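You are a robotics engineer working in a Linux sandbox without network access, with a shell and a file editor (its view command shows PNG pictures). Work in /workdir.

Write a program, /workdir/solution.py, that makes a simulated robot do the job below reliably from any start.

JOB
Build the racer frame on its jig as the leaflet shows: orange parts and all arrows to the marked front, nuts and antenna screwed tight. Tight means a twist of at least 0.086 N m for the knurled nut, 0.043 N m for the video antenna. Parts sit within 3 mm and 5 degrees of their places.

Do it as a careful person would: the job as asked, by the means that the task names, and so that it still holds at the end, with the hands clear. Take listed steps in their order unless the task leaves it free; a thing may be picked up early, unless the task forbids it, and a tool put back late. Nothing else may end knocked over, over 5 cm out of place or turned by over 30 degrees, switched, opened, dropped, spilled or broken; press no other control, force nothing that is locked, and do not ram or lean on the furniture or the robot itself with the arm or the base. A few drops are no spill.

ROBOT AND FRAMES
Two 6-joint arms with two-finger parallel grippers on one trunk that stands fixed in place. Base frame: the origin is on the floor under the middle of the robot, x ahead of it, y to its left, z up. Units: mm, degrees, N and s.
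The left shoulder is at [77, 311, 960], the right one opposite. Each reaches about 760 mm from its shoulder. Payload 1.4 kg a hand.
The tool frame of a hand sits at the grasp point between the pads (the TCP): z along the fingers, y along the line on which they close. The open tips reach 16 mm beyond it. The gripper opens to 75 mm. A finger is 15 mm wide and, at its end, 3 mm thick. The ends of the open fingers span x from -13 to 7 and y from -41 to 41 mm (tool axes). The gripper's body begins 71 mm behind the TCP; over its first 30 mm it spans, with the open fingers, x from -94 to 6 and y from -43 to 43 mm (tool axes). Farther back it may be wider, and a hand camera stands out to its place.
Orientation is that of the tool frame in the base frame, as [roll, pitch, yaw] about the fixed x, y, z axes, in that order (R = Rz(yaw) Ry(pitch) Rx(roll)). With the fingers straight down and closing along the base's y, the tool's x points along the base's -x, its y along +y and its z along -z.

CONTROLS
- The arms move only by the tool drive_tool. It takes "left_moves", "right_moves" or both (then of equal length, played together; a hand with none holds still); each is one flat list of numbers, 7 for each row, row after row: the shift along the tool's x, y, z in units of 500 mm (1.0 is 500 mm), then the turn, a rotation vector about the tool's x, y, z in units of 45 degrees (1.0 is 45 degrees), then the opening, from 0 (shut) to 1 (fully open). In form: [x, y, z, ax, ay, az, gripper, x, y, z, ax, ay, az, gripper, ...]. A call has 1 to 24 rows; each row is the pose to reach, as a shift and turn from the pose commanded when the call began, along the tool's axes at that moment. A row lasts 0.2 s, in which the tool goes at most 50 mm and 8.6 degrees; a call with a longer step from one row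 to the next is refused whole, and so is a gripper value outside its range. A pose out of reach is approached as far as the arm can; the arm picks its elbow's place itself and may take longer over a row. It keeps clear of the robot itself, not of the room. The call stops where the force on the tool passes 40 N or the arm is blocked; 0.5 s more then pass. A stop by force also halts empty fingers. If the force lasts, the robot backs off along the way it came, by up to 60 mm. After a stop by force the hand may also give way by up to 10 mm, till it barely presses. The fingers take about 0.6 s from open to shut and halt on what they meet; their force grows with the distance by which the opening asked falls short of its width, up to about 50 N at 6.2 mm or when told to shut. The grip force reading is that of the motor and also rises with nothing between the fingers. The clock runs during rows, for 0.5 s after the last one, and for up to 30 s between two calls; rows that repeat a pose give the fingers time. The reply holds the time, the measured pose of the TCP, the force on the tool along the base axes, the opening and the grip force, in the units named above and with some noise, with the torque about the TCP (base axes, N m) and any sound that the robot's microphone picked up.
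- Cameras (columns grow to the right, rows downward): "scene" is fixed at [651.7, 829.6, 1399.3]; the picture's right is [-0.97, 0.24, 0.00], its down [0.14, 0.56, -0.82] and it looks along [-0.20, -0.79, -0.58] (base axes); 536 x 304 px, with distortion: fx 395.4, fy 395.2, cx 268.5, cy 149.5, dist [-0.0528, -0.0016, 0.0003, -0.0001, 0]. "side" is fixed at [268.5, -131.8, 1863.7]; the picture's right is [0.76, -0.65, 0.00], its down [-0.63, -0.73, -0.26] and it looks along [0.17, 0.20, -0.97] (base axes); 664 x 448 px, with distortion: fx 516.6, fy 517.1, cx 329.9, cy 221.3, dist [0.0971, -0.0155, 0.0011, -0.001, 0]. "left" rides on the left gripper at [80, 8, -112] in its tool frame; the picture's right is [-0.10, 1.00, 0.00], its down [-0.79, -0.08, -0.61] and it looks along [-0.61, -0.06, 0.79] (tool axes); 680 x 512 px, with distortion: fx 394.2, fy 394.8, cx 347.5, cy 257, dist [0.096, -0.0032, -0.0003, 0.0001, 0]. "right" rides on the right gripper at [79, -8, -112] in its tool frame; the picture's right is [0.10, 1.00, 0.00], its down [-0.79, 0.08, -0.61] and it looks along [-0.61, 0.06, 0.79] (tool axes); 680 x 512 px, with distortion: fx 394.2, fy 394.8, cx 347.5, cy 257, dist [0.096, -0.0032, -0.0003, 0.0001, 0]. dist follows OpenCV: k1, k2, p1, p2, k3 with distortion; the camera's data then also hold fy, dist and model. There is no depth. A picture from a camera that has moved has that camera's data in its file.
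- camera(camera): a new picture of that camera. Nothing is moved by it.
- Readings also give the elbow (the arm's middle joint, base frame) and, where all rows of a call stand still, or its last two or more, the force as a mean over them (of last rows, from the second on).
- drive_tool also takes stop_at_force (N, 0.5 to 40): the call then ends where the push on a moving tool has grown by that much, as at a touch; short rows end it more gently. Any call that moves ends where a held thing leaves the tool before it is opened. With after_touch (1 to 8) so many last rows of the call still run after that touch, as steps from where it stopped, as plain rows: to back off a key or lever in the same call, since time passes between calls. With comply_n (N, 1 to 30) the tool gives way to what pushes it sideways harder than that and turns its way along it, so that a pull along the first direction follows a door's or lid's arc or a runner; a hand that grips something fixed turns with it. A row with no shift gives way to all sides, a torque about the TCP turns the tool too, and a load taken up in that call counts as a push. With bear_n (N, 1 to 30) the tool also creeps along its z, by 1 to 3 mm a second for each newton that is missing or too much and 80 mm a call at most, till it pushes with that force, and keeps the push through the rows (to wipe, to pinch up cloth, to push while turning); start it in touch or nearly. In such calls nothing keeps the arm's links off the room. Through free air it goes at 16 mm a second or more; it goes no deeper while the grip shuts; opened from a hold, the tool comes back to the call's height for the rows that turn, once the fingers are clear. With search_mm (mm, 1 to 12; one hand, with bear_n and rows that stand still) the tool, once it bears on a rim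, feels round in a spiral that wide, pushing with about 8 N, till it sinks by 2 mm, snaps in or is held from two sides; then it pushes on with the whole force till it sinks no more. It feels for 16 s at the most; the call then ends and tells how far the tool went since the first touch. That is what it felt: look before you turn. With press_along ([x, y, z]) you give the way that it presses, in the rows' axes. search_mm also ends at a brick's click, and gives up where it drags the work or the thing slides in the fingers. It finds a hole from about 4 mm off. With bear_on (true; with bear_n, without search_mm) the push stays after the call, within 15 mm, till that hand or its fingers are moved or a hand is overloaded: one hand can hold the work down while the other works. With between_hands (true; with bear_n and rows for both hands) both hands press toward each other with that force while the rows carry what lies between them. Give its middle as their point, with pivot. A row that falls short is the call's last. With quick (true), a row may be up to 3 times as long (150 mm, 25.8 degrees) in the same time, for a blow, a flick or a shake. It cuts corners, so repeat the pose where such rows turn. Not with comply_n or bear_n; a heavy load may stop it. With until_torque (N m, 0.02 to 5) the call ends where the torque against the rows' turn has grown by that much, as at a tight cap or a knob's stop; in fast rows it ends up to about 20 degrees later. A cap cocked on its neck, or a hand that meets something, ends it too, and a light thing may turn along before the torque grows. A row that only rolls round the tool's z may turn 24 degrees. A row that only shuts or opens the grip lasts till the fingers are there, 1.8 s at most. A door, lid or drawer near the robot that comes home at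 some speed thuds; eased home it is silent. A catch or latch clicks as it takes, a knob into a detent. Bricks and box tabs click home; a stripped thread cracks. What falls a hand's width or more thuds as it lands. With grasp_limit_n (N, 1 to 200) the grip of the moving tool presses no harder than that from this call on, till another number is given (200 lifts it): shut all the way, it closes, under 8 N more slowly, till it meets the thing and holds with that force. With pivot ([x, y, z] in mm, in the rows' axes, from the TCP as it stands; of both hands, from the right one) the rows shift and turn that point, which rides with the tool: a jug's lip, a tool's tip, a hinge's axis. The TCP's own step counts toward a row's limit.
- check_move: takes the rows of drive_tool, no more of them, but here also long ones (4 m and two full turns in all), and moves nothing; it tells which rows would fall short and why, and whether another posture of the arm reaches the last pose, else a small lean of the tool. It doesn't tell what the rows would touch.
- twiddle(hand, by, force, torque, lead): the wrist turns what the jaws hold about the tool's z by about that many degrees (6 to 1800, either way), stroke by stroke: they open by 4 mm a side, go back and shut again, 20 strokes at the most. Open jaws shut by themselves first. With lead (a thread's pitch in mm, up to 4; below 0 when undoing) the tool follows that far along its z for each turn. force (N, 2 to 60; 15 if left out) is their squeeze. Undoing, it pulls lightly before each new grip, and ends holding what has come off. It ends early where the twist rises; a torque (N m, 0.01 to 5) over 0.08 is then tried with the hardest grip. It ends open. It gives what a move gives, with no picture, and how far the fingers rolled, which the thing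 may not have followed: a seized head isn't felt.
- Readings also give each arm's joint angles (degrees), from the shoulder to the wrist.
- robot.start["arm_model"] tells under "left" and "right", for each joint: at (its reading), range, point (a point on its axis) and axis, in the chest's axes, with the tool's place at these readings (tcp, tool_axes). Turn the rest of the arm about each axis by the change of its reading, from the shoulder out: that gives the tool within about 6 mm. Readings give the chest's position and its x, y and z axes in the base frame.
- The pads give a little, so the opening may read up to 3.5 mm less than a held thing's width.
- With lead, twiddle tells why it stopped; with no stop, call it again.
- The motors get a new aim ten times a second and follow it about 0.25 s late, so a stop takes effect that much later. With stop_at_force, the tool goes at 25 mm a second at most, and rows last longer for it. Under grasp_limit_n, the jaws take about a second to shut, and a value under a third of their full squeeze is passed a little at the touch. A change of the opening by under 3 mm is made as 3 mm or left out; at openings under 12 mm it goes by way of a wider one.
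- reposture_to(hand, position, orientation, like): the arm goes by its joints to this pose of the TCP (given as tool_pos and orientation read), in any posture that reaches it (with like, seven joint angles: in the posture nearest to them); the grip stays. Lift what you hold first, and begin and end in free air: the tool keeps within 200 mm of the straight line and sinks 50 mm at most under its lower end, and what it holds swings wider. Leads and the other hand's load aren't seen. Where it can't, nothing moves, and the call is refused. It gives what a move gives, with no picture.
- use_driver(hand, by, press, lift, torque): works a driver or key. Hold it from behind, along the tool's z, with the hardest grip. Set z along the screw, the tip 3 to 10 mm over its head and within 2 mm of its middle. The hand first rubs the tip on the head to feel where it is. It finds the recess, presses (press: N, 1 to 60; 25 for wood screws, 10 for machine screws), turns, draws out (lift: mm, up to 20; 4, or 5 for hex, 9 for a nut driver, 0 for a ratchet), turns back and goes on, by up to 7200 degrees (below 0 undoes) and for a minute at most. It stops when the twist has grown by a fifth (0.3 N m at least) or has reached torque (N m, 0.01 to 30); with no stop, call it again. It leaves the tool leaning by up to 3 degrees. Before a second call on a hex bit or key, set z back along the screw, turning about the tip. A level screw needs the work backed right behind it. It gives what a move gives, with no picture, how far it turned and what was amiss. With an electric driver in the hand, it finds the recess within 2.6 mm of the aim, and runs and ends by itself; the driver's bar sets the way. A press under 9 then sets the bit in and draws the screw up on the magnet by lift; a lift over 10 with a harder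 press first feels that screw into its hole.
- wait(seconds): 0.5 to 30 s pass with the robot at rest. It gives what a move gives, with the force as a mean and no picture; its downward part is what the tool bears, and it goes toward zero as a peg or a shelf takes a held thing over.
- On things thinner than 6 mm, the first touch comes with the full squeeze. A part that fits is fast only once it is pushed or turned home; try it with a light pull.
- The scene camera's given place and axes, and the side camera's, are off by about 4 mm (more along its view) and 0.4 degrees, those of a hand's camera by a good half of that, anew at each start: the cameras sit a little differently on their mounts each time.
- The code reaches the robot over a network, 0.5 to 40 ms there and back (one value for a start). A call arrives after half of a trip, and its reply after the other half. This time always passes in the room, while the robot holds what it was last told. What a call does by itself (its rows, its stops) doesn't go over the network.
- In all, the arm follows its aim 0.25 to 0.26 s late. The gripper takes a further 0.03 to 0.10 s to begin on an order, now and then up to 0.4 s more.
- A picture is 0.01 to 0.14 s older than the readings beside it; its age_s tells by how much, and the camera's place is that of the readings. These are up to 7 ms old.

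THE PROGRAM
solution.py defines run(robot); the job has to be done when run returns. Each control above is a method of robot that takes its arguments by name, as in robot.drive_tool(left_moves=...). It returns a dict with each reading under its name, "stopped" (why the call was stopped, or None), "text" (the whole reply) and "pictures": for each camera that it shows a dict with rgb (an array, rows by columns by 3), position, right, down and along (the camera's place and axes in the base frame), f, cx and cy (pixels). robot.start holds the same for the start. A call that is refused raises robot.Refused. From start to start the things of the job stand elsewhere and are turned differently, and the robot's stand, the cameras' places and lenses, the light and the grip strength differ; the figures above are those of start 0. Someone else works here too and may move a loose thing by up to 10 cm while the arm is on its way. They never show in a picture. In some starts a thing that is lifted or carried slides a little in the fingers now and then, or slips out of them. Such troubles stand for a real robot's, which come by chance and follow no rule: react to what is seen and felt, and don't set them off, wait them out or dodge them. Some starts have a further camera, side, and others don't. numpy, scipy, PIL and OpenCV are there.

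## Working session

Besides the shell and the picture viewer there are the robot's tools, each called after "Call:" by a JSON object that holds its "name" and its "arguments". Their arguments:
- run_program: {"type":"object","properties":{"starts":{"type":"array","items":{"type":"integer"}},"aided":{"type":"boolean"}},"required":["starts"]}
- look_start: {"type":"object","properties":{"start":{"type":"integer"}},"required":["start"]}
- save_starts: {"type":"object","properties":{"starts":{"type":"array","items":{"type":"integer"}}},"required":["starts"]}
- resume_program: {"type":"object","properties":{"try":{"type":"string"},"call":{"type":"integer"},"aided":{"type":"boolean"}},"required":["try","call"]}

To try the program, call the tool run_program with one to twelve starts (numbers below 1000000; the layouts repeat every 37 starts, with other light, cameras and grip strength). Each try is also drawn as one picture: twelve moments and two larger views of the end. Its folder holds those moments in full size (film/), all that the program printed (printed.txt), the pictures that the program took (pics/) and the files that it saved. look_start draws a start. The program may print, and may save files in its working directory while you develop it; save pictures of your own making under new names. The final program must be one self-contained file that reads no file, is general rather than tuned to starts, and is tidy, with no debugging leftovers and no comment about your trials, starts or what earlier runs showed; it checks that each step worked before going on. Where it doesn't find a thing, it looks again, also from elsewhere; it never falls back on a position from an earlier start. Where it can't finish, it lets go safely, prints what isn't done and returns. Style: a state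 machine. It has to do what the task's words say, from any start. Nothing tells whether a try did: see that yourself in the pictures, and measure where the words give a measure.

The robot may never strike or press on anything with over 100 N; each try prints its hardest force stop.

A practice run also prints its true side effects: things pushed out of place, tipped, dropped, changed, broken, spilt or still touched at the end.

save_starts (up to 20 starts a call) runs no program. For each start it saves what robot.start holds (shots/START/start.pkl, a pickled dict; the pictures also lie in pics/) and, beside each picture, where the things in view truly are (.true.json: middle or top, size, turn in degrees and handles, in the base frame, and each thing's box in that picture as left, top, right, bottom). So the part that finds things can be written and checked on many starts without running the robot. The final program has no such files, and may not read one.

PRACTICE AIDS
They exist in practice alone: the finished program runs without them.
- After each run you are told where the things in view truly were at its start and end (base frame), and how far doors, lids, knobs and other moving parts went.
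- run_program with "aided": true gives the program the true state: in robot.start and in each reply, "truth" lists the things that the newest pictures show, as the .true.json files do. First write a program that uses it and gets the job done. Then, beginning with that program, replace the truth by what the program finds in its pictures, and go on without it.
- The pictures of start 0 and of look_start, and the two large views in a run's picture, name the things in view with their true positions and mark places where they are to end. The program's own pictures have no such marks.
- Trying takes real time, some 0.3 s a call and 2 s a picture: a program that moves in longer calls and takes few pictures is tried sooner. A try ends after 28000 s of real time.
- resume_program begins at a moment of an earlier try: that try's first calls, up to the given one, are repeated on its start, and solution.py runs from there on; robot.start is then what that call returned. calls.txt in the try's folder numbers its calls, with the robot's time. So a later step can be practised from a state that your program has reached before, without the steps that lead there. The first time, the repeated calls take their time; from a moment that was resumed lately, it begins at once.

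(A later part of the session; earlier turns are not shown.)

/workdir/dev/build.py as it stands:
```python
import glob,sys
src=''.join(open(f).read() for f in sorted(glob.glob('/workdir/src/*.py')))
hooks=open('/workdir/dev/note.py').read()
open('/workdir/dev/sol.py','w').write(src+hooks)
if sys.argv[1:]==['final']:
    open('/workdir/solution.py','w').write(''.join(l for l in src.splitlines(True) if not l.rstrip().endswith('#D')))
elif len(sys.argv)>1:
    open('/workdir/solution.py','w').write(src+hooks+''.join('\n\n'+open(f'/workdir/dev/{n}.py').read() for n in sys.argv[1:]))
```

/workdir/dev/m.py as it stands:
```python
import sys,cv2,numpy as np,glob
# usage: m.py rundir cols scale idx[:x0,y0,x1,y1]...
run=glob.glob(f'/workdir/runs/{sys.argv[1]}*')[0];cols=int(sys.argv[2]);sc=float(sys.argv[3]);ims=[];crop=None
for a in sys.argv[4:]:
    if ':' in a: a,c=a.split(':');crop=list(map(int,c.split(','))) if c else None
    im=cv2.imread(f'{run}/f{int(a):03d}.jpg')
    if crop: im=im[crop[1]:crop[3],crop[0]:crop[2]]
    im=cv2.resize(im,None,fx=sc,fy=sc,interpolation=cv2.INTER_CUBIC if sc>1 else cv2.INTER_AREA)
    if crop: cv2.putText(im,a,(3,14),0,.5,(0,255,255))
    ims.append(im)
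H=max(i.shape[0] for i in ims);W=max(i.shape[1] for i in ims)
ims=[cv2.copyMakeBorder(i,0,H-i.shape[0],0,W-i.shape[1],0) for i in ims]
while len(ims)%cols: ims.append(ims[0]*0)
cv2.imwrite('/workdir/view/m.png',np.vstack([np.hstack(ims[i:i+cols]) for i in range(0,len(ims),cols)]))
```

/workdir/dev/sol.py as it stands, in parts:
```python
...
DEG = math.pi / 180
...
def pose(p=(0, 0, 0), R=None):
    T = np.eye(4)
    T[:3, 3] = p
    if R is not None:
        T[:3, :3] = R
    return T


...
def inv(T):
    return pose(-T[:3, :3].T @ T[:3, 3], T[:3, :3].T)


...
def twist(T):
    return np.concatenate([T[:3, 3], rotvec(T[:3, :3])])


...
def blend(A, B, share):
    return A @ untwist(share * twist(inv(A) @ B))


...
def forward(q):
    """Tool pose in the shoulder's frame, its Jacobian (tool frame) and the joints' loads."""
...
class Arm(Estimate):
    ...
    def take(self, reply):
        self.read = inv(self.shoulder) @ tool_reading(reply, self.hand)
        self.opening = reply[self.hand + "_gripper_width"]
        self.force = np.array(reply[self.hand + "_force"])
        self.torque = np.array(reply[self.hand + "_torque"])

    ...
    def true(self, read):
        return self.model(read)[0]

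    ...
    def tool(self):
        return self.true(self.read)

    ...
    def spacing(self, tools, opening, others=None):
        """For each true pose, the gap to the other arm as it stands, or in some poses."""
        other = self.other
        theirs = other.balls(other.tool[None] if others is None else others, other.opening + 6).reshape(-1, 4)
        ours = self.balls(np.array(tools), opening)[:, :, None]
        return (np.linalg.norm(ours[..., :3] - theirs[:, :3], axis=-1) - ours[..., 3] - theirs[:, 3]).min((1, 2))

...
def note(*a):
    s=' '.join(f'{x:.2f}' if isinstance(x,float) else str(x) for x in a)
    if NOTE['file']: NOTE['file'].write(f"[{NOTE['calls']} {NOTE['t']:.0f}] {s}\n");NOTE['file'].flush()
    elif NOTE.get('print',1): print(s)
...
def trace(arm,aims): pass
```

```bash
cd /workdir; grep -h KEYS runs/014_start21/log.txt | cut -c1-500; for s in 21 0 16 10; do echo == $s; grep "PLAN\|SEATED\|TROUBLE\|engaged\|stopped\|REPLY\|gone\|not placed\|END\|Error" runs/014_start$s/log.txt | grep -v "held >" | cut -c1-170; grep STATE runs/014_start$s/log.txt | tail -1; done
```

```text
[3 9] KEYS ['stopped', 'text', 'taken', 'truth', 'pictures'] taken
== 21
[3 9] KEYS ['stopped', 'text', 'taken', 'truth', 'pictures'] taken
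[13 32] PLAN blue motor arm cost 0.9 left G[-43.3   0.   13.6] y-90t24 open 25.4 > y-45t24 seat rel 0.0
[56 78] SEATED blue motor arm [ 0.42  0.43 -0.57 -0.35  0.43  0.19] frame [-0.3  -0.07  0.08 -0.01 -0.1   0.01]
[56 78] PLAN blue motor arm cost 0.7 left G[-42.3   0.   13.6] y-90t18 open 25.4 > y45t18 seat rel 0.0
[110 130] SEATED blue motor arm [-0.38  1.57 -0.41  0.13  0.72  0.7 ] frame [-0.21 -0.25  0.02  0.03 -0.18  0.14]
[110 130] PLAN orange motor arm cost 0.5 left G[-40.6   0.   13. ] y-90t6 open 25.4 > y-135t6 seat rel 0.0
[149 170] SEATED orange motor arm [-0.42 -0.6  -0.08 -0.99  0.3  -0.27] frame [-0.17  0.31  0.12 -0.03 -0.08  0.06]
[149 170] PLAN orange motor arm cost 0.7 left G[-38.6  -0.   13.4] y90t12 open 25.4 > y-45t12 seat rel 0.0
[205 233] SEATED orange motor arm [-0.1   0.45  0.47 -0.26 -0.89  0.7 ] frame [ 0.11 -0.22  0.1   0.05 -0.02 -0.06]
[205 233] PLAN arm clamp cost 2.1 right G[-2.4  0.  14.6] y0t25 open 55 > y-0t24 seat rel 1.5
[241 275] SEATED arm clamp [ 0.31 -0.15 -0.11  0.01  0.02 -0.03] frame [ 0.19 -0.1   0.1   0.1  -0.06  0.02]
[241 275] PLAN speed controller cost 2.8 right G[-1.8  0.  16.1] y89t29 open 53 > y0t18 seat rel 4.0
[244 284] PLAN speed controller cost 1.6 right G[-2.1  0.  18.3] y90t25 open 53 > y-0t24 seat rel 4.0
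[250 290]   gone flight controller
[271 311] SEATED speed controller [-0.26  0.22  0.23 -0.57  0.37  0.01] frame [-0.05  0.17  0.08  0.07 -0.17  0.09]
[275 317] PLAN flight controller cost 1.7 right G[-0.  -2.1 18.3] y90t24 open 51 > y90t24 seat rel 0.0
[305 350] not engaged
[337 374] SEATED flight controller [-0.29 -0.26 -0.26  0.73  0.13  0.05] frame [-0.4  -0.08  0.07 -0.09 -0.21 -0.12]
[337 374] END
[337 374] STATE choose wall 598 cpu 84
== 0
[3 9] KEYS ['stopped', 'text', 'taken', 'truth', 'pictures'] taken
[14 35] PLAN blue motor arm cost 6.8 left G[-47.8   0.   16.4] y-90t48 open 25.4 > y-45t48 seat rel 0.0
[74 98] SEATED blue motor arm [ 0.25 -0.61 -0.46  0.64  0.2  -0.25] frame [-0.01 -0.1   0.16  0.   -0.12 -0.03]
[74 98] PLAN blue motor arm cost 11.9 left G[-3.9 -3.9 25. ] y-45t36 open 39.0 > y30t36 @-67,129
[93 128] PLAN blue motor arm cost 3.8 left G[-4.7  4.7 24.4] y-59t42 open 39.0 > y-0t42 seat rel 0.0
[139 174] SEATED blue motor arm [-1.1   0.15 -0.13  0.4   0.48  0.02] frame [-0.1  -0.69  0.04 -0.03  0.03 -0.04]
[139 174] PLAN orange motor arm cost 2.4 left G[ 2.3 -3.9 25.4] y30t30 open 39.0 > y-15t30 seat rel 0.0
[197 239] SEATED orange motor arm [0.48 0.36 0.04 0.14 0.04 0.24] frame [-0.25  0.05  0.02 -0.01 -0.04 -0.14]
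[197 239] PLAN orange motor arm cost 2.1 left G[ 2.5 -2.5 25.6] y45t24 open 39.0 > y-90t24 seat rel 0.0
[256 297] SEATED orange motor arm [ 0.9   1.14 -0.05 -0.21  0.01  0.59] frame [ 0.09  0.38  0.03  0.01 -0.01 -0.01]
[256 297] PLAN arm clamp cost 7.7 right G[-2.3  0.  15.6] y-0t42 open 55 > y-0t42 seat rel 9.0
[302 355] SEATED arm clamp [ 0.1   0.28 -0.17 -0.03  0.08 -0.27] frame [-0.04  0.39  0.12  0.05 -0.06  0.23]
[302 355] PLAN speed controller cost 13.6 right G[-3.2  0.  17.2] y-90t0 open 53 > y105t0 @-120,-210
[321 390] PLAN speed controller cost 6.4 left G[-6.4  0.  17.1] y-75t41 open 53 > y0t42 seat rel 9.0
[351 429] SEATED speed controller [ 0.08  0.42 -0.05  0.07  0.81  0.17] frame [-0.4   0.4   0.09 -0.06 -0.03  0.15]
[351 429] PLAN flight controller cost 6.0 right G[-6.4  0.  17.1] y-0t42 open 51 > y0t42 seat rel 1.5
[388 474] SEATED flight controller [ 0.07  0.16 -0.14 -0.05  0.28 -0.26] frame [-0.11  0.44  0.2   0.1  -0.1   0.16]
[388 474] END
[388 474] STATE choose wall 736 cpu 114
== 16
[3 9] KEYS ['stopped', 'text', 'taken', 'truth', 'pictures'] taken
[14 35] PLAN blue motor arm cost 1.3 left G[-44.4   0.   13.4] y-90t30 open 25.4 > y-45t30 seat rel 0.0
[53 77] SEATED blue motor arm [ 0.14 -0.56 -0.52  0.58  0.19 -0.1 ] frame [-0.2   0.07 -0.04 -0.07 -0.24 -0.06]
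[53 77] PLAN blue motor arm cost 1.4 left G[-42.3   0.   13.6] y-87t16 open 25.4 > y45t18 seat rel 0.0
[90 120] not engaged
[109 133] not engaged
[137 152] SEATED blue motor arm [-0.04  0.44 -0.21 -0.6   0.33  0.54] frame [ 0.06  0.19 -0.16 -0.04 -0.28 -0.24]
[137 152] PLAN orange motor arm cost 0.9 left G[-42.3   0.   13.6] y-90t17 open 25.4 > y-135t18 seat rel 0.0
[154 180] stopped right None [ -9.41 -28.76  77.14  -0.19   0.16  -0.18]
[154 180] TROUBLE the hand was stopped on its way
[158 185] stopped right None [ -6.96 -27.92  77.94  -0.18   0.15  -0.18]
[158 185] TROUBLE the hand was stopped on its way
[162 189] stopped right None [ -6.93 -27.95  77.9   -0.18   0.15  -0.18]
[162 189] TROUBLE the hand was stopped on its way
[166 194] stopped right None [ -5.83 -27.54  76.35  -0.18   0.15  -0.18]
[166 194] TROUBLE the hand was stopped on its way
[170 199] stopped right None [ -4.7  -26.91  75.85  -0.18   0.15  -0.17]
[170 199] TROUBLE the hand was stopped on its way
[174 204] stopped right None [ -4.78 -27.    75.8   -0.18   0.15  -0.17]
[174 204] TROUBLE the hand was stopped on its way
[174 204] END
[172 201] STATE mount wall 315 cpu 39
== 10
[2 6] KEYS ['stopped', 'text', 'taken', 'truth', 'pictures'] taken
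[13 31] PLAN blue motor arm cost 6.2 right G[-1.7 -6.4 24.4] y-15t42 open 33.0 > y30t42 seat rel 0.0
[47 79] not engaged
[74 99] SEATED blue motor arm [ 0.1  -0.18 -0.15  0.74  0.07 -0.31] frame [-0.11  0.24 -0.21 -0.13 -0.11  0.01]
[74 99] PLAN blue motor arm cost 13.8 left G[-5.3 -5.3 23.7] y-45t49 open 39.0 > y30t48 @-67,129
[93 128] PLAN blue motor arm cost 3.9 right G[-46.3   0.   17.1] y-14t41 open 25.4 > y45t42 seat rel 0.0
[164 200] SEATED blue motor arm [ 0.2   1.16 -0.02 -0.33 -0.16  0.45] frame [-0.06  0.18 -0.33 -0.01 -0.09 -0.11]
[164 200] PLAN orange motor arm cost 1.9 right G[-34.5  -0.   13. ] y89t36 open 25.4 > y45t36 seat rel 0.0
[181 224]   REPLY drive_tool right joints allow a turn about the tool's z of: [160.0, -70.0] | stopped in row 7 (right hand): the held thing left the tool; the commanded 
[181 224] stopped right stopped in row 7 (right hand): the held thing left the tool; the commanded pose is now the measured one [-107.35  241.07   76.41   -0.46    0.05  
[181 224] TROUBLE the hand was stopped on its way
[184 230] TROUBLE the orange motor arm has slipped out
[186 232] PLAN orange motor arm cost 4.6 right G[ 3.3 -5.7 24.4] y30t43 open 39.0 > y-15t42 seat rel 0.0
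[230 286] SEATED orange motor arm [ 0.23  0.86 -0.3   0.87  0.18  0.36] frame [-0.12  0.19  0.07  0.03  0.11 -0.02]
[257 345] END
[257 345] STATE search wall 495 cpu 77
```

```bash
cd /workdir; grep -n "" runs/014_start16/log.txt | sed -n '/PLAN orange/,$p' | sed -n 18,40p | cut -c1-220; tail -4 runs/014_start16/trace.txt | head -1 | python3 -c "
import sys,json,numpy as np
np.set_printoptions(precision=1,suppress=True)
r=json.loads(sys.stdin.readline());print(r[0],r[1]);print(np.degrees(r[2]));print(np.degrees(r[3]))"; python3 - <<'E'
import json,numpy as np
np.set_printoptions(precision=1,suppress=True)
for l in open('/workdir/runs/014_start16/trace.txt'):
    r=json.loads(l)
    if r[0] in(152,154): print(r[0],r[1],np.degrees(r[2])[::3] if r[0]==154 else '',np.degrees(r[2][-1]),np.degrees(r[3]),r[4])
E
sed -n '/slipped out/,$p' runs/014_start10/log.txt | grep -v "off \|film\|route\|gauge" | cut -c1-200 | (head -8; echo; tail -28)
```

```text
308:[149 170]   off [-0.5   0.27 -0.48] [-0.11  0.33  0.28] worst 0.57 trim [ 0.52  0.07 -1.4  -0.1   0.14  0.05] F [-1.   0.2 -0.4]
309:[150 172] gripped orange motor arm 12.30 for 12.40
310:[152 174] look left board 0.75 251 moved [ 0.02  0.03 -0.11  0.02 -0.06  0.03] orang:0.64/0.8/287 orang:0.67/1.0/299 blue :0.85/1.0/53 knurl:0.95/0.8/43 knurl:0.91/0.8/80
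311:[152 174]   film 63
312:[152 174] STATE choose wall 288 cpu 35
313:[152 174] TRUTH bottom -0.2,0.2,-0.1,-0d; orange 0.0,3.4,0.1,-0d; blue m -2.4,-1.4,-0.9,-0d; blue m -2.4,1.5,-0.1,-0d; arm cl -0.3,-0.1,0.1,0d; top pl 0.1,0.1,-0.3,-1d; speed  -0.0,0.1,-0.2,-0d; flight 0.0,0.4,0.1,-0
314:[152 174] PLAN orange motor arm cost 0.6 left G[-42.1   0.1  12.5] held > y-135t18 seat rel 0.0
315:[152 174] STATE mount wall 288 cpu 35
316:[152 174]   route left to [-50.44 -49.99  86.7 ] spare 0.00 height 101.70 rows 19
317:[153 179]   off [ 1.68  2.45 -0.54] [0.09 0.27 0.21] worst 2.97 trim [ 0.52  0.07 -1.4  -0.1   0.14  0.05] F [-2.5  2.5 -0.2]
318:[153 179]   lookout right y90t50 sight [-118.89  253.73 -107.17] cos 0.06 cost 4.05 3.66 apart 53.76 43
319:[153 179]   route right to [  62.95 -166.54  156.24] spare 8.00 height None rows 5
320:[153 179]   watch way 37.09
321:[154 180] stopped right None [ -9.41 -28.76  77.14  -0.19   0.16  -0.18]
322:[154 180] TROUBLE the hand was stopped on its way
323:[154 180] STATE recover wall 292 cpu 35
324:[156 181] look left board 0.76 213 moved [-1.25  0.18  0.16  0.02 -0.16  0.03] botto:0.85/0.5/114 orang:0.70/0.9/286 arm c:0.85/1.0/181 top p:0.81/1.0/111 speed:0.78/0.7/522 fligh:0.77/0.6/569 camer:0.69/1.0/23 tail 
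325:[156 181]   film 64
326:[156 181] STATE choose wall 295 cpu 36
327:[156 181] TRUTH bottom -0.1,0.0,-0.0,-0d; orange 0.0,3.4,0.1,-0d; blue m -2.4,-1.5,-0.8,-0d; blue m -2.3,1.4,-0.0,-0d; arm cl -0.3,-0.1,0.0,0d; top pl -0.2,0.1,-0.3,-0d; speed  -0.1,0.2,-0.2,-0d; flight 0.2,0.4,0.1,0
328:[156 181] PLAN orange motor arm cost 0.5 left G[-41.9  -0.   12.1] held > y-135t18 seat rel 0.0
329:[156 181] STATE mount wall 295 cpu 36
330:[156 181]   route left to [-50.54 -50.26  86.4 ] spare 0.00 height 123.79 rows 5
170 right
[[11.2 57.5 49.8 73.2 42.2 95.4]
 [10.  55.2 53.3 71.6 43.2 94.6]
 [ 7.5 50.9 59.6 68.9 45.5 93.3]
 [ 4.6 45.7 67.  65.5 48.2 91.7]
 [ 2.1 41.3 73.3 62.8 50.4 90.4]
 [ 0.9 39.2 76.3 61.4 51.5 89.7]
 [ 0.9 39.2 76.3 61.4 51.5 89.7]]
[11.1 57.3 50.2 73.  42.2 95.3]
154 right [[11.8 58.9 47.1 74.6 41.7 96.1]
 [ 4.8 46.1 66.3 65.9 48.1 92.2]
 [ 0.9 39.4 76.2 61.6 51.7 90.2]] [ 0.9 39.4 76.2 61.6 51.7 90.2] [11.7 58.2 47.8 74.5 41.5 95.7] [-0.5, -0.3, -0.4]
[184 230] TROUBLE the orange motor arm has slipped out
[184 230] STATE recover wall 356 cpu 49
[186 232] look right board 0.81 590 moved [ 0.07  0.36  0.1  -0.01 -0.08 -0.02] botto:0.74/0.8/673 orang:0.66/0.8/449 blue :0.71/0.7/278 blue :0.73/0.6/422 arm c:0.76/1.0/46 knurl:1.00/1.0/30
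[186 232] STATE choose wall 358 cpu 49
[186 232] TRUTH bottom -0.2,-0.6,-0.2,-0d; orange -0.3,2.9,-0.1,0d; blue m -2.8,-2.1,-0.2,0d; blue m -2.2,0.8,-0.1,-0d; arm cl 0.4,0.3,-0.3,-0d; top pl 0.2,-0.1,-0.1,0d; speed  0.3,0.5,-0.1,-0d; fligh
[186 232] PLAN orange motor arm cost 4.6 right G[ 3.3 -5.7 24.4] y30t43 open 39.0 > y-15t42 seat rel 0.0
[186 232] STATE fetch wall 358 cpu 49
[188 236] look right board 0.70 168 moved [ 0.27 -0.59  0.42  0.04  0.03 -0.03] orang:0.76/0.9/453

c:0.77/1.0/311 top p:0.78/1.0/519 speed:0.76/0.7/519 fligh:0.82/0.6/576 video:0.79/0.8/189
[248 324] STATE choose wall 475 cpu 71
[248 324] TRUTH bottom 0.1,0.2,-0.0,-0d; orange 1.3,1.9,0.1,0d; blue m -2.5,-2.3,-0.1,0d; blue m -2.2,1.8,0.1,-0d; arm cl 0.1,0.1,-0.1,-0d; top pl 0.3,-0.3,-0.4,0d; speed  -0.0,0.1,-0.2,0d; flight 0.1
[248 324] STATE search wall 475 cpu 71
[250 326] look right board 0.78 313 moved [ 0.4   0.33  0.38 -0.01  0.09 -0.12] botto:0.80/0.8/316 orang:0.76/0.9/379 blue :0.82/0.6/219 arm c:0.79/1.0/363 top p:0.73/1.0/538 speed:0.71/0.2/360 fligh:
[250 326] STATE choose wall 479 cpu 73
[250 326] TRUTH bottom 0.1,0.2,-0.0,0d; orange 1.2,1.9,0.1,0d; blue m -2.6,-2.3,0.0,0d; blue m -2.2,1.8,0.1,-0d; arm cl 0.1,-0.0,-0.2,-0d; top pl 0.3,-0.4,-0.4,0d; speed  -0.0,0.1,-0.2,0d; flight 0.1,
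[250 326] STATE search wall 479 cpu 73
[253 337] look left board 0.76 343 moved [-1.41  1.63  1.77 -0.11  0.07 -0.08] botto:0.75/0.9/679 orang:0.68/1.0/356 blue :0.70/0.7/417 blue :0.77/0.8/375 arm c:0.74/1.0/402 top p:0.66/0.8/476 speed:0
[253 337] STATE choose wall 488 cpu 75
[253 337] TRUTH bottom 0.2,0.2,-0.0,0d; orange 1.7,2.2,-0.1,0d; blue m -2.5,-2.2,-0.0,0d; blue m -2.1,1.9,-0.0,0d; arm cl 0.1,0.0,-0.2,-0d; top pl 0.2,-0.4,-0.5,0d; speed  -0.0,0.1,-0.1,0d; flight 0.1
[253 337] STATE search wall 488 cpu 75
[255 342] look left board 0.70 298 moved [ 0.24  1.09  0.24 -0.07  0.02 -0.07] botto:0.82/1.0/122 blue :0.68/0.6/397
[255 342] STATE choose wall 490 cpu 75
[255 342] TRUTH bottom 0.2,0.1,0.0,0d; orange 1.7,2.2,-0.1,0d; blue m -2.4,-2.2,-0.0,-0d; blue m -2.1,1.9,-0.0,-0d; arm cl 0.1,0.0,-0.2,-0d; top pl 0.2,-0.4,-0.5,0d; speed  -0.0,0.1,-0.1,0d; flight 0.
[255 342] STATE search wall 490 cpu 75
[257 345] look left board 0.66 582 moved [ 0.36 -0.66 -0.36  0.03  0.08  0.17] botto:0.75/0.9/552 orang:0.69/0.9/283 blue :0.76/0.5/390 blue :0.69/1.0/71 arm c:0.72/1.0/162 top p:0.80/0.9/384 speed:0.
[257 345] STATE choose wall 495 cpu 77
[257 345] TRUTH bottom 0.2,0.1,-0.0,0d; orange 1.6,2.0,-0.1,0d; blue m -2.4,-2.2,-0.1,-0d; blue m -2.1,1.9,-0.0,0d; arm cl 0.1,0.0,-0.2,-0d; top pl 0.3,-0.4,-0.5,0d; speed  0.0,0.1,-0.1,0d; flight 0.1
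[257 345] STATE search wall 495 cpu 77
[257 345] END
```

View /workdir/runs/014_start16/film.png

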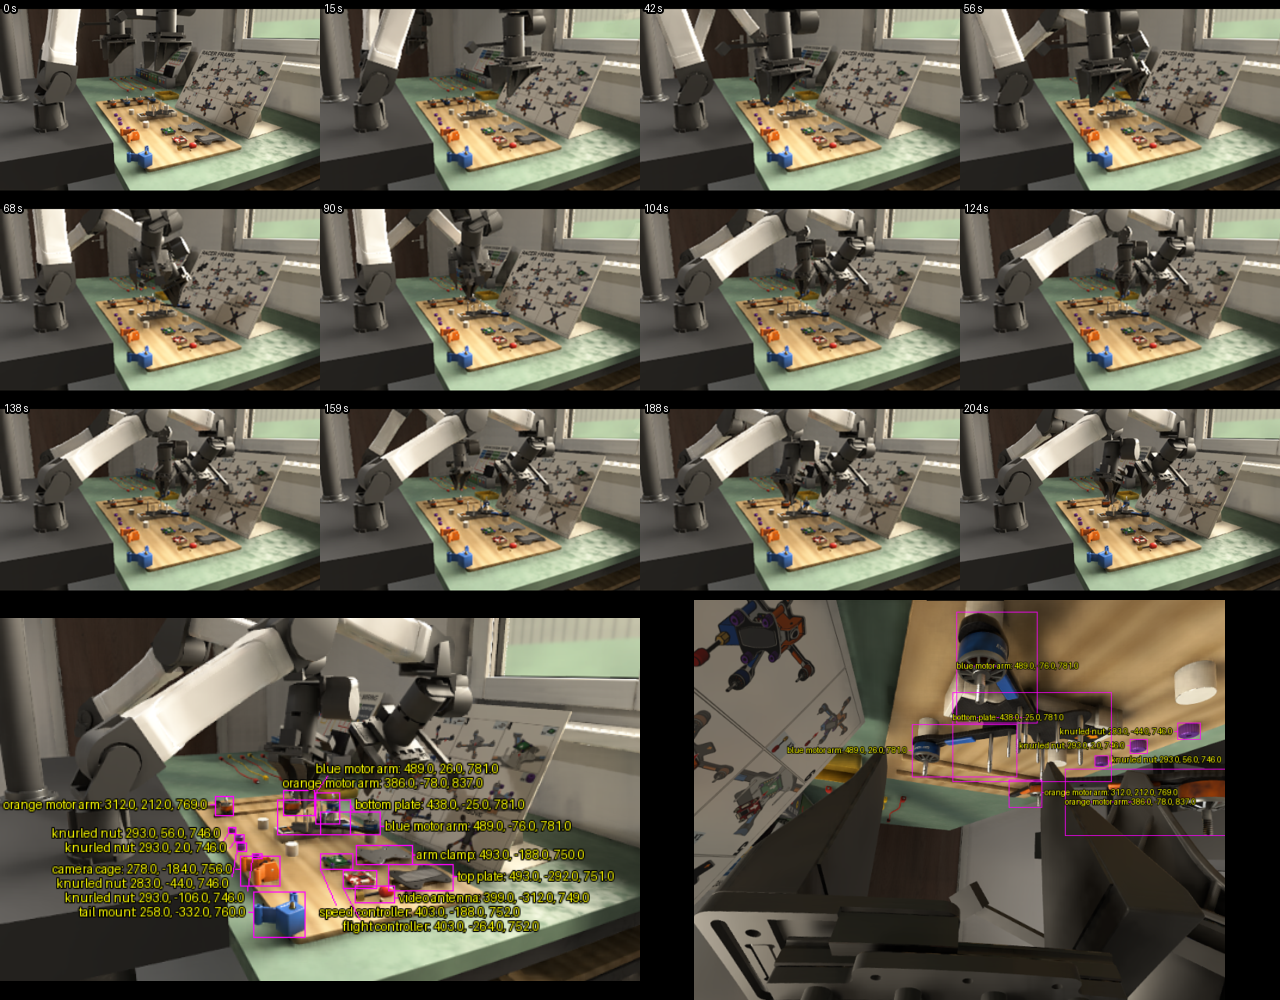

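```bash
cd /workdir; cat > dev/x_why.py <<'E'
def prepare(builder,state):
    w=builder.world;L,R=w.arms
    for a in w.arms: a.take(w.robot.start)
    chk=R.robot.r.check_move
    def ask(arm,T,tag):
        d=twist(inv(arm.aim)@T);r=chk(**{arm.hand+'_moves':[float(v) for v in [*(d[:3]/500),*(d[3:]/DEG/45),1.0]]});note(tag,r['text'][:400],list(r.keys()))
    goal=forward(np.radians([0.9,39.2,76.3,61.4,51.5,89.7]))[0]
    note('spacing',R.spacing([R.tool,R.true(goal)],75))
    for a in w.arms: note(a.hand,'true-read',a.tool[:3,3]-(a.stand@a.read)[:3,3])
    for f in (.05,.2,.5,1): ask(R,blend(R.aim,goal,f),f)
    for d in np.vstack([np.eye(3),-np.eye(3)]): ask(R,pose(d*20)@R.aim,d)
    d=twist(inv(R.aim)@blend(R.aim,goal,.3));note(R.robot.drive_tool(right_moves=[float(v) for v in [*(d[:3]/500),*(d[3:]/DEG/45),1.0]])['text'])
    raise KeyboardInterrupt
E
echo '{"max_steps":7,"max_wall":900,"resume":"/workdir/runs/014_start16/ck0152.pkl"}' > dev/cfg.json; python3 dev/build.py hook x_why
```

```text
(no output)
```

Call:
{"name": "resume_program", "arguments": {"try": "014_start16", "call": 153}}

```text
start 16: the program ran to its end; ended at 181 s after 11 calls; force stops 0; side effects: fr arm1 is still touched; picture: runs/015_start16/film.png
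truly, at the start (base frame, mm): orange motor arm middle [312.0, 212.0, 769.0], turned -90.0 degrees; orange motor arm middle [440.0, 212.0, 769.0], turned -90.0 degrees; blue motor arm middle [376.0, 212.0, 769.0], turned -90.0 degrees; blue motor arm middle [504.0, 212.0, 769.0], turned -90.0 degrees; arm clamp middle [493.0, -188.0, 750.0], turned -90.0 degrees; speed controller middle [403.0, -188.0, 752.0], turned 0.0 degrees; flight controller middle [403.0, -264.0, 752.0], turned -90.0 degrees; camera cage middle [278.0, -184.0, 756.0], turned 94.0 degrees; tail mount middle [258.0, -332.0, 760.0], turned -164.0 degrees; top plate middle [493.0, -292.0, 751.0], turned -90.0 degrees; knurled nut middle [293.0, 56.0, 746.0], turned -90.0 degrees; knurled nut middle [293.0, 2.0, 746.0], turned -90.0 degrees; knurled nut middle [283.0, -44.0, 746.0], turned 85.0 degrees; knurled nut middle [293.0, -106.0, 746.0], turned -90.0 degrees; video antenna middle [399.0, -311.0, 749.0], turned 173.0 degrees; bottom plate middle [438.0, -25.0, 781.0], turned -90.0 degrees
truly, at the end (base frame, mm): orange motor arm middle [312.0, 212.0, 769.0], turned -90.0 degrees; orange motor arm middle [389.0, -73.0, 834.0], turned -135.0 degrees; blue motor arm middle [489.0, -76.0, 781.0], turned -45.0 degrees; blue motor arm middle [489.0, 26.0, 781.0], turned 45.0 degrees; arm clamp middle [493.0, -188.0, 750.0], turned -90.0 degrees; speed controller middle [403.0, -188.0, 752.0], turned 0.0 degrees; flight controller middle [403.0, -264.0, 752.0], turned -90.0 degrees; camera cage middle [278.0, -184.0, 756.0], turned 94.0 degrees; tail mount middle [258.0, -332.0, 760.0], turned -164.0 degrees; top plate middle [493.0, -292.0, 751.0], turned -90.0 degrees; knurled nut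 middle [293.0, 56.0, 746.0], turned -90.0 degrees; knurled nut middle [293.0, 2.0, 746.0], turned -90.0 degrees; knurled nut middle [283.0, -44.0, 746.0], turned 85.0 degrees; knurled nut middle [293.0, -106.0, 746.0], turned -90.0 degrees; video antenna middle [399.0, -312.0, 749.0], turned -112.0 degrees; bottom plate middle [438.0, -25.0, 781.0], turned -90.0 degrees
halted
steps left 13
```

```bash
cd /workdir; ls runs | tail -2; cat runs/015*/log.txt | cut -c1-420 | grep -v REPLY
```

```text
014_start21
015_start16
[152 0] spacing [33.11 55.9 ]
[152 0] left true-read [0.43 5.19 2.95]
[152 0] right true-read [-3.91 -4.14  2.87]
[152 0] 0.05 every row is in reach ['stopped', 'text', 'every row is in reach', 'pictures']
[152 0] 0.20 right hand would fall short: row 1 (row 1: the arm would meet the other arm; short by 14.0 mm and 3.0 degrees; no clear posture reaches the last pose from here; it does with the tool turned by [15.0, 3.0, 1.0] degrees about the base axes) ['stopped', 'text', 'right hand would fall short', 'pictures']
[152 0] 0.50 right hand would fall short: row 1 (row 1: the arm would meet the other arm; short by 41.0 mm and 9.0 degrees; no clear posture reaches the last pose from here; it does with the tool turned by [15.0, 2.0, 1.0] degrees about the base axes) ['stopped', 'text', 'right hand would fall short', 'pictures']
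[152 0] 1 right hand would fall short: row 1 (row 1: the arm would meet the other arm; short by 84.0 mm and 18.0 degrees; another posture of the arm reaches the last pose) ['stopped', 'text', 'right hand would fall short', 'pictures']
[152 0] [1. 0. 0.] every row is in reach ['stopped', 'text', 'every row is in reach', 'pictures']
[152 0] [0. 1. 0.] every row is in reach ['stopped', 'text', 'every row is in reach', 'pictures']
[152 0] [0. 0. 1.] right hand would fall short: row 1 (row 1: the arm would meet the other arm; short by 18.0 mm and 0.0 degrees; no clear posture reaches the last pose from here; it does with the tool turned by [14.0, 4.0, 1.0] degrees about the base axes) ['stopped', 'text', 'right hand would fall short', 'pictures']
[152 0] [-1. -0. -0.] right hand would fall short: row 1 (row 1: the arm would meet the other arm; short by 10.0 mm and 0.0 degrees; no clear posture reaches the last pose from here; it does with the tool turned by [-14.0, -4.0, -1.0] degrees about the base axes) ['stopped', 'text', 'right hand would fall short', 'pictures']
[152 0] [-0. -1. -0.] every row is in reach ['stopped', 'text', 'every row is in reach', 'pictures']
[152 0] [-0. -0. -1.] every row is in reach ['stopped', 'text', 'every row is in reach', 'pictures']
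[153 181] t: 180.6
left_tool_pos: [385.7, -79.0, 830.7]
left_orientation: [178.8, 22.3, 44.2]
left_force: [-0.7, 0.9, -0.7]
left_torque: [0.05, 0.01, 0.0]
left_gripper_width: 12.3
left_gripper_force: 21.9
left_joint angles: [46.8, 57.4, 0.0, 52.5, 68.4, 67.8, -88.5]
left_elbow: [225.9, 122.9, 1101.8]
right_tool_pos: [530.9, -123.7, 857.9]
right_orientation: [-175.9, 41.8, -71.4]
right_force: [0.9, 0.3, -0.5]
right_torque: [0.02, 0.04, 0.0]
right_gripper_width: 75.0
right_gripper_force: 0.1
right_joint angles: [11.5, 58.1, 0.0, 49.0, 73.8, 48.0, -95.9]
right_elbow: [299.1, -251.0, 1100.1]
right hand out of reach, approached as far as the arm can: row 1 (row 1: the arm would meet the other arm; short by 23.0 mm and 5.0 degrees)
right joints allow a turn about the tool's z of: [30.0, -20.0]
chest position: [-0.0, 0.0, 960.0]
chest axes: [[1.0, 0.0, 0.0], [0.0, 1.0, 0.0], [0.0, 0.0, 1.0]]
[153 181] END
```

```bash
cd /workdir; ls runs/014_start10/l*.pkl | tail -13 | tr '\n' ' '; n=$(ls runs/014_start10/f*.jpg | wc -l); python3 dev/m.py 014_start10 3 0.45 $((n-8)) $((n-7)) $((n-6)) $((n-3)) $((n-2)) $((n-1))
```

```text
runs/014_start10/l090.pkl runs/014_start10/l092.pkl runs/014_start10/l093.pkl runs/014_start10/l094.pkl runs/014_start10/l095.pkl runs/014_start10/l096.pkl runs/014_start10/l097.pkl runs/014_start10/l098.pkl runs/014_start10/l099.pkl runs/014_start10/l100.pkl runs/014_start10/l101.pkl runs/014_start10/l102.pkl runs/014_start10/l103.pkl 
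```

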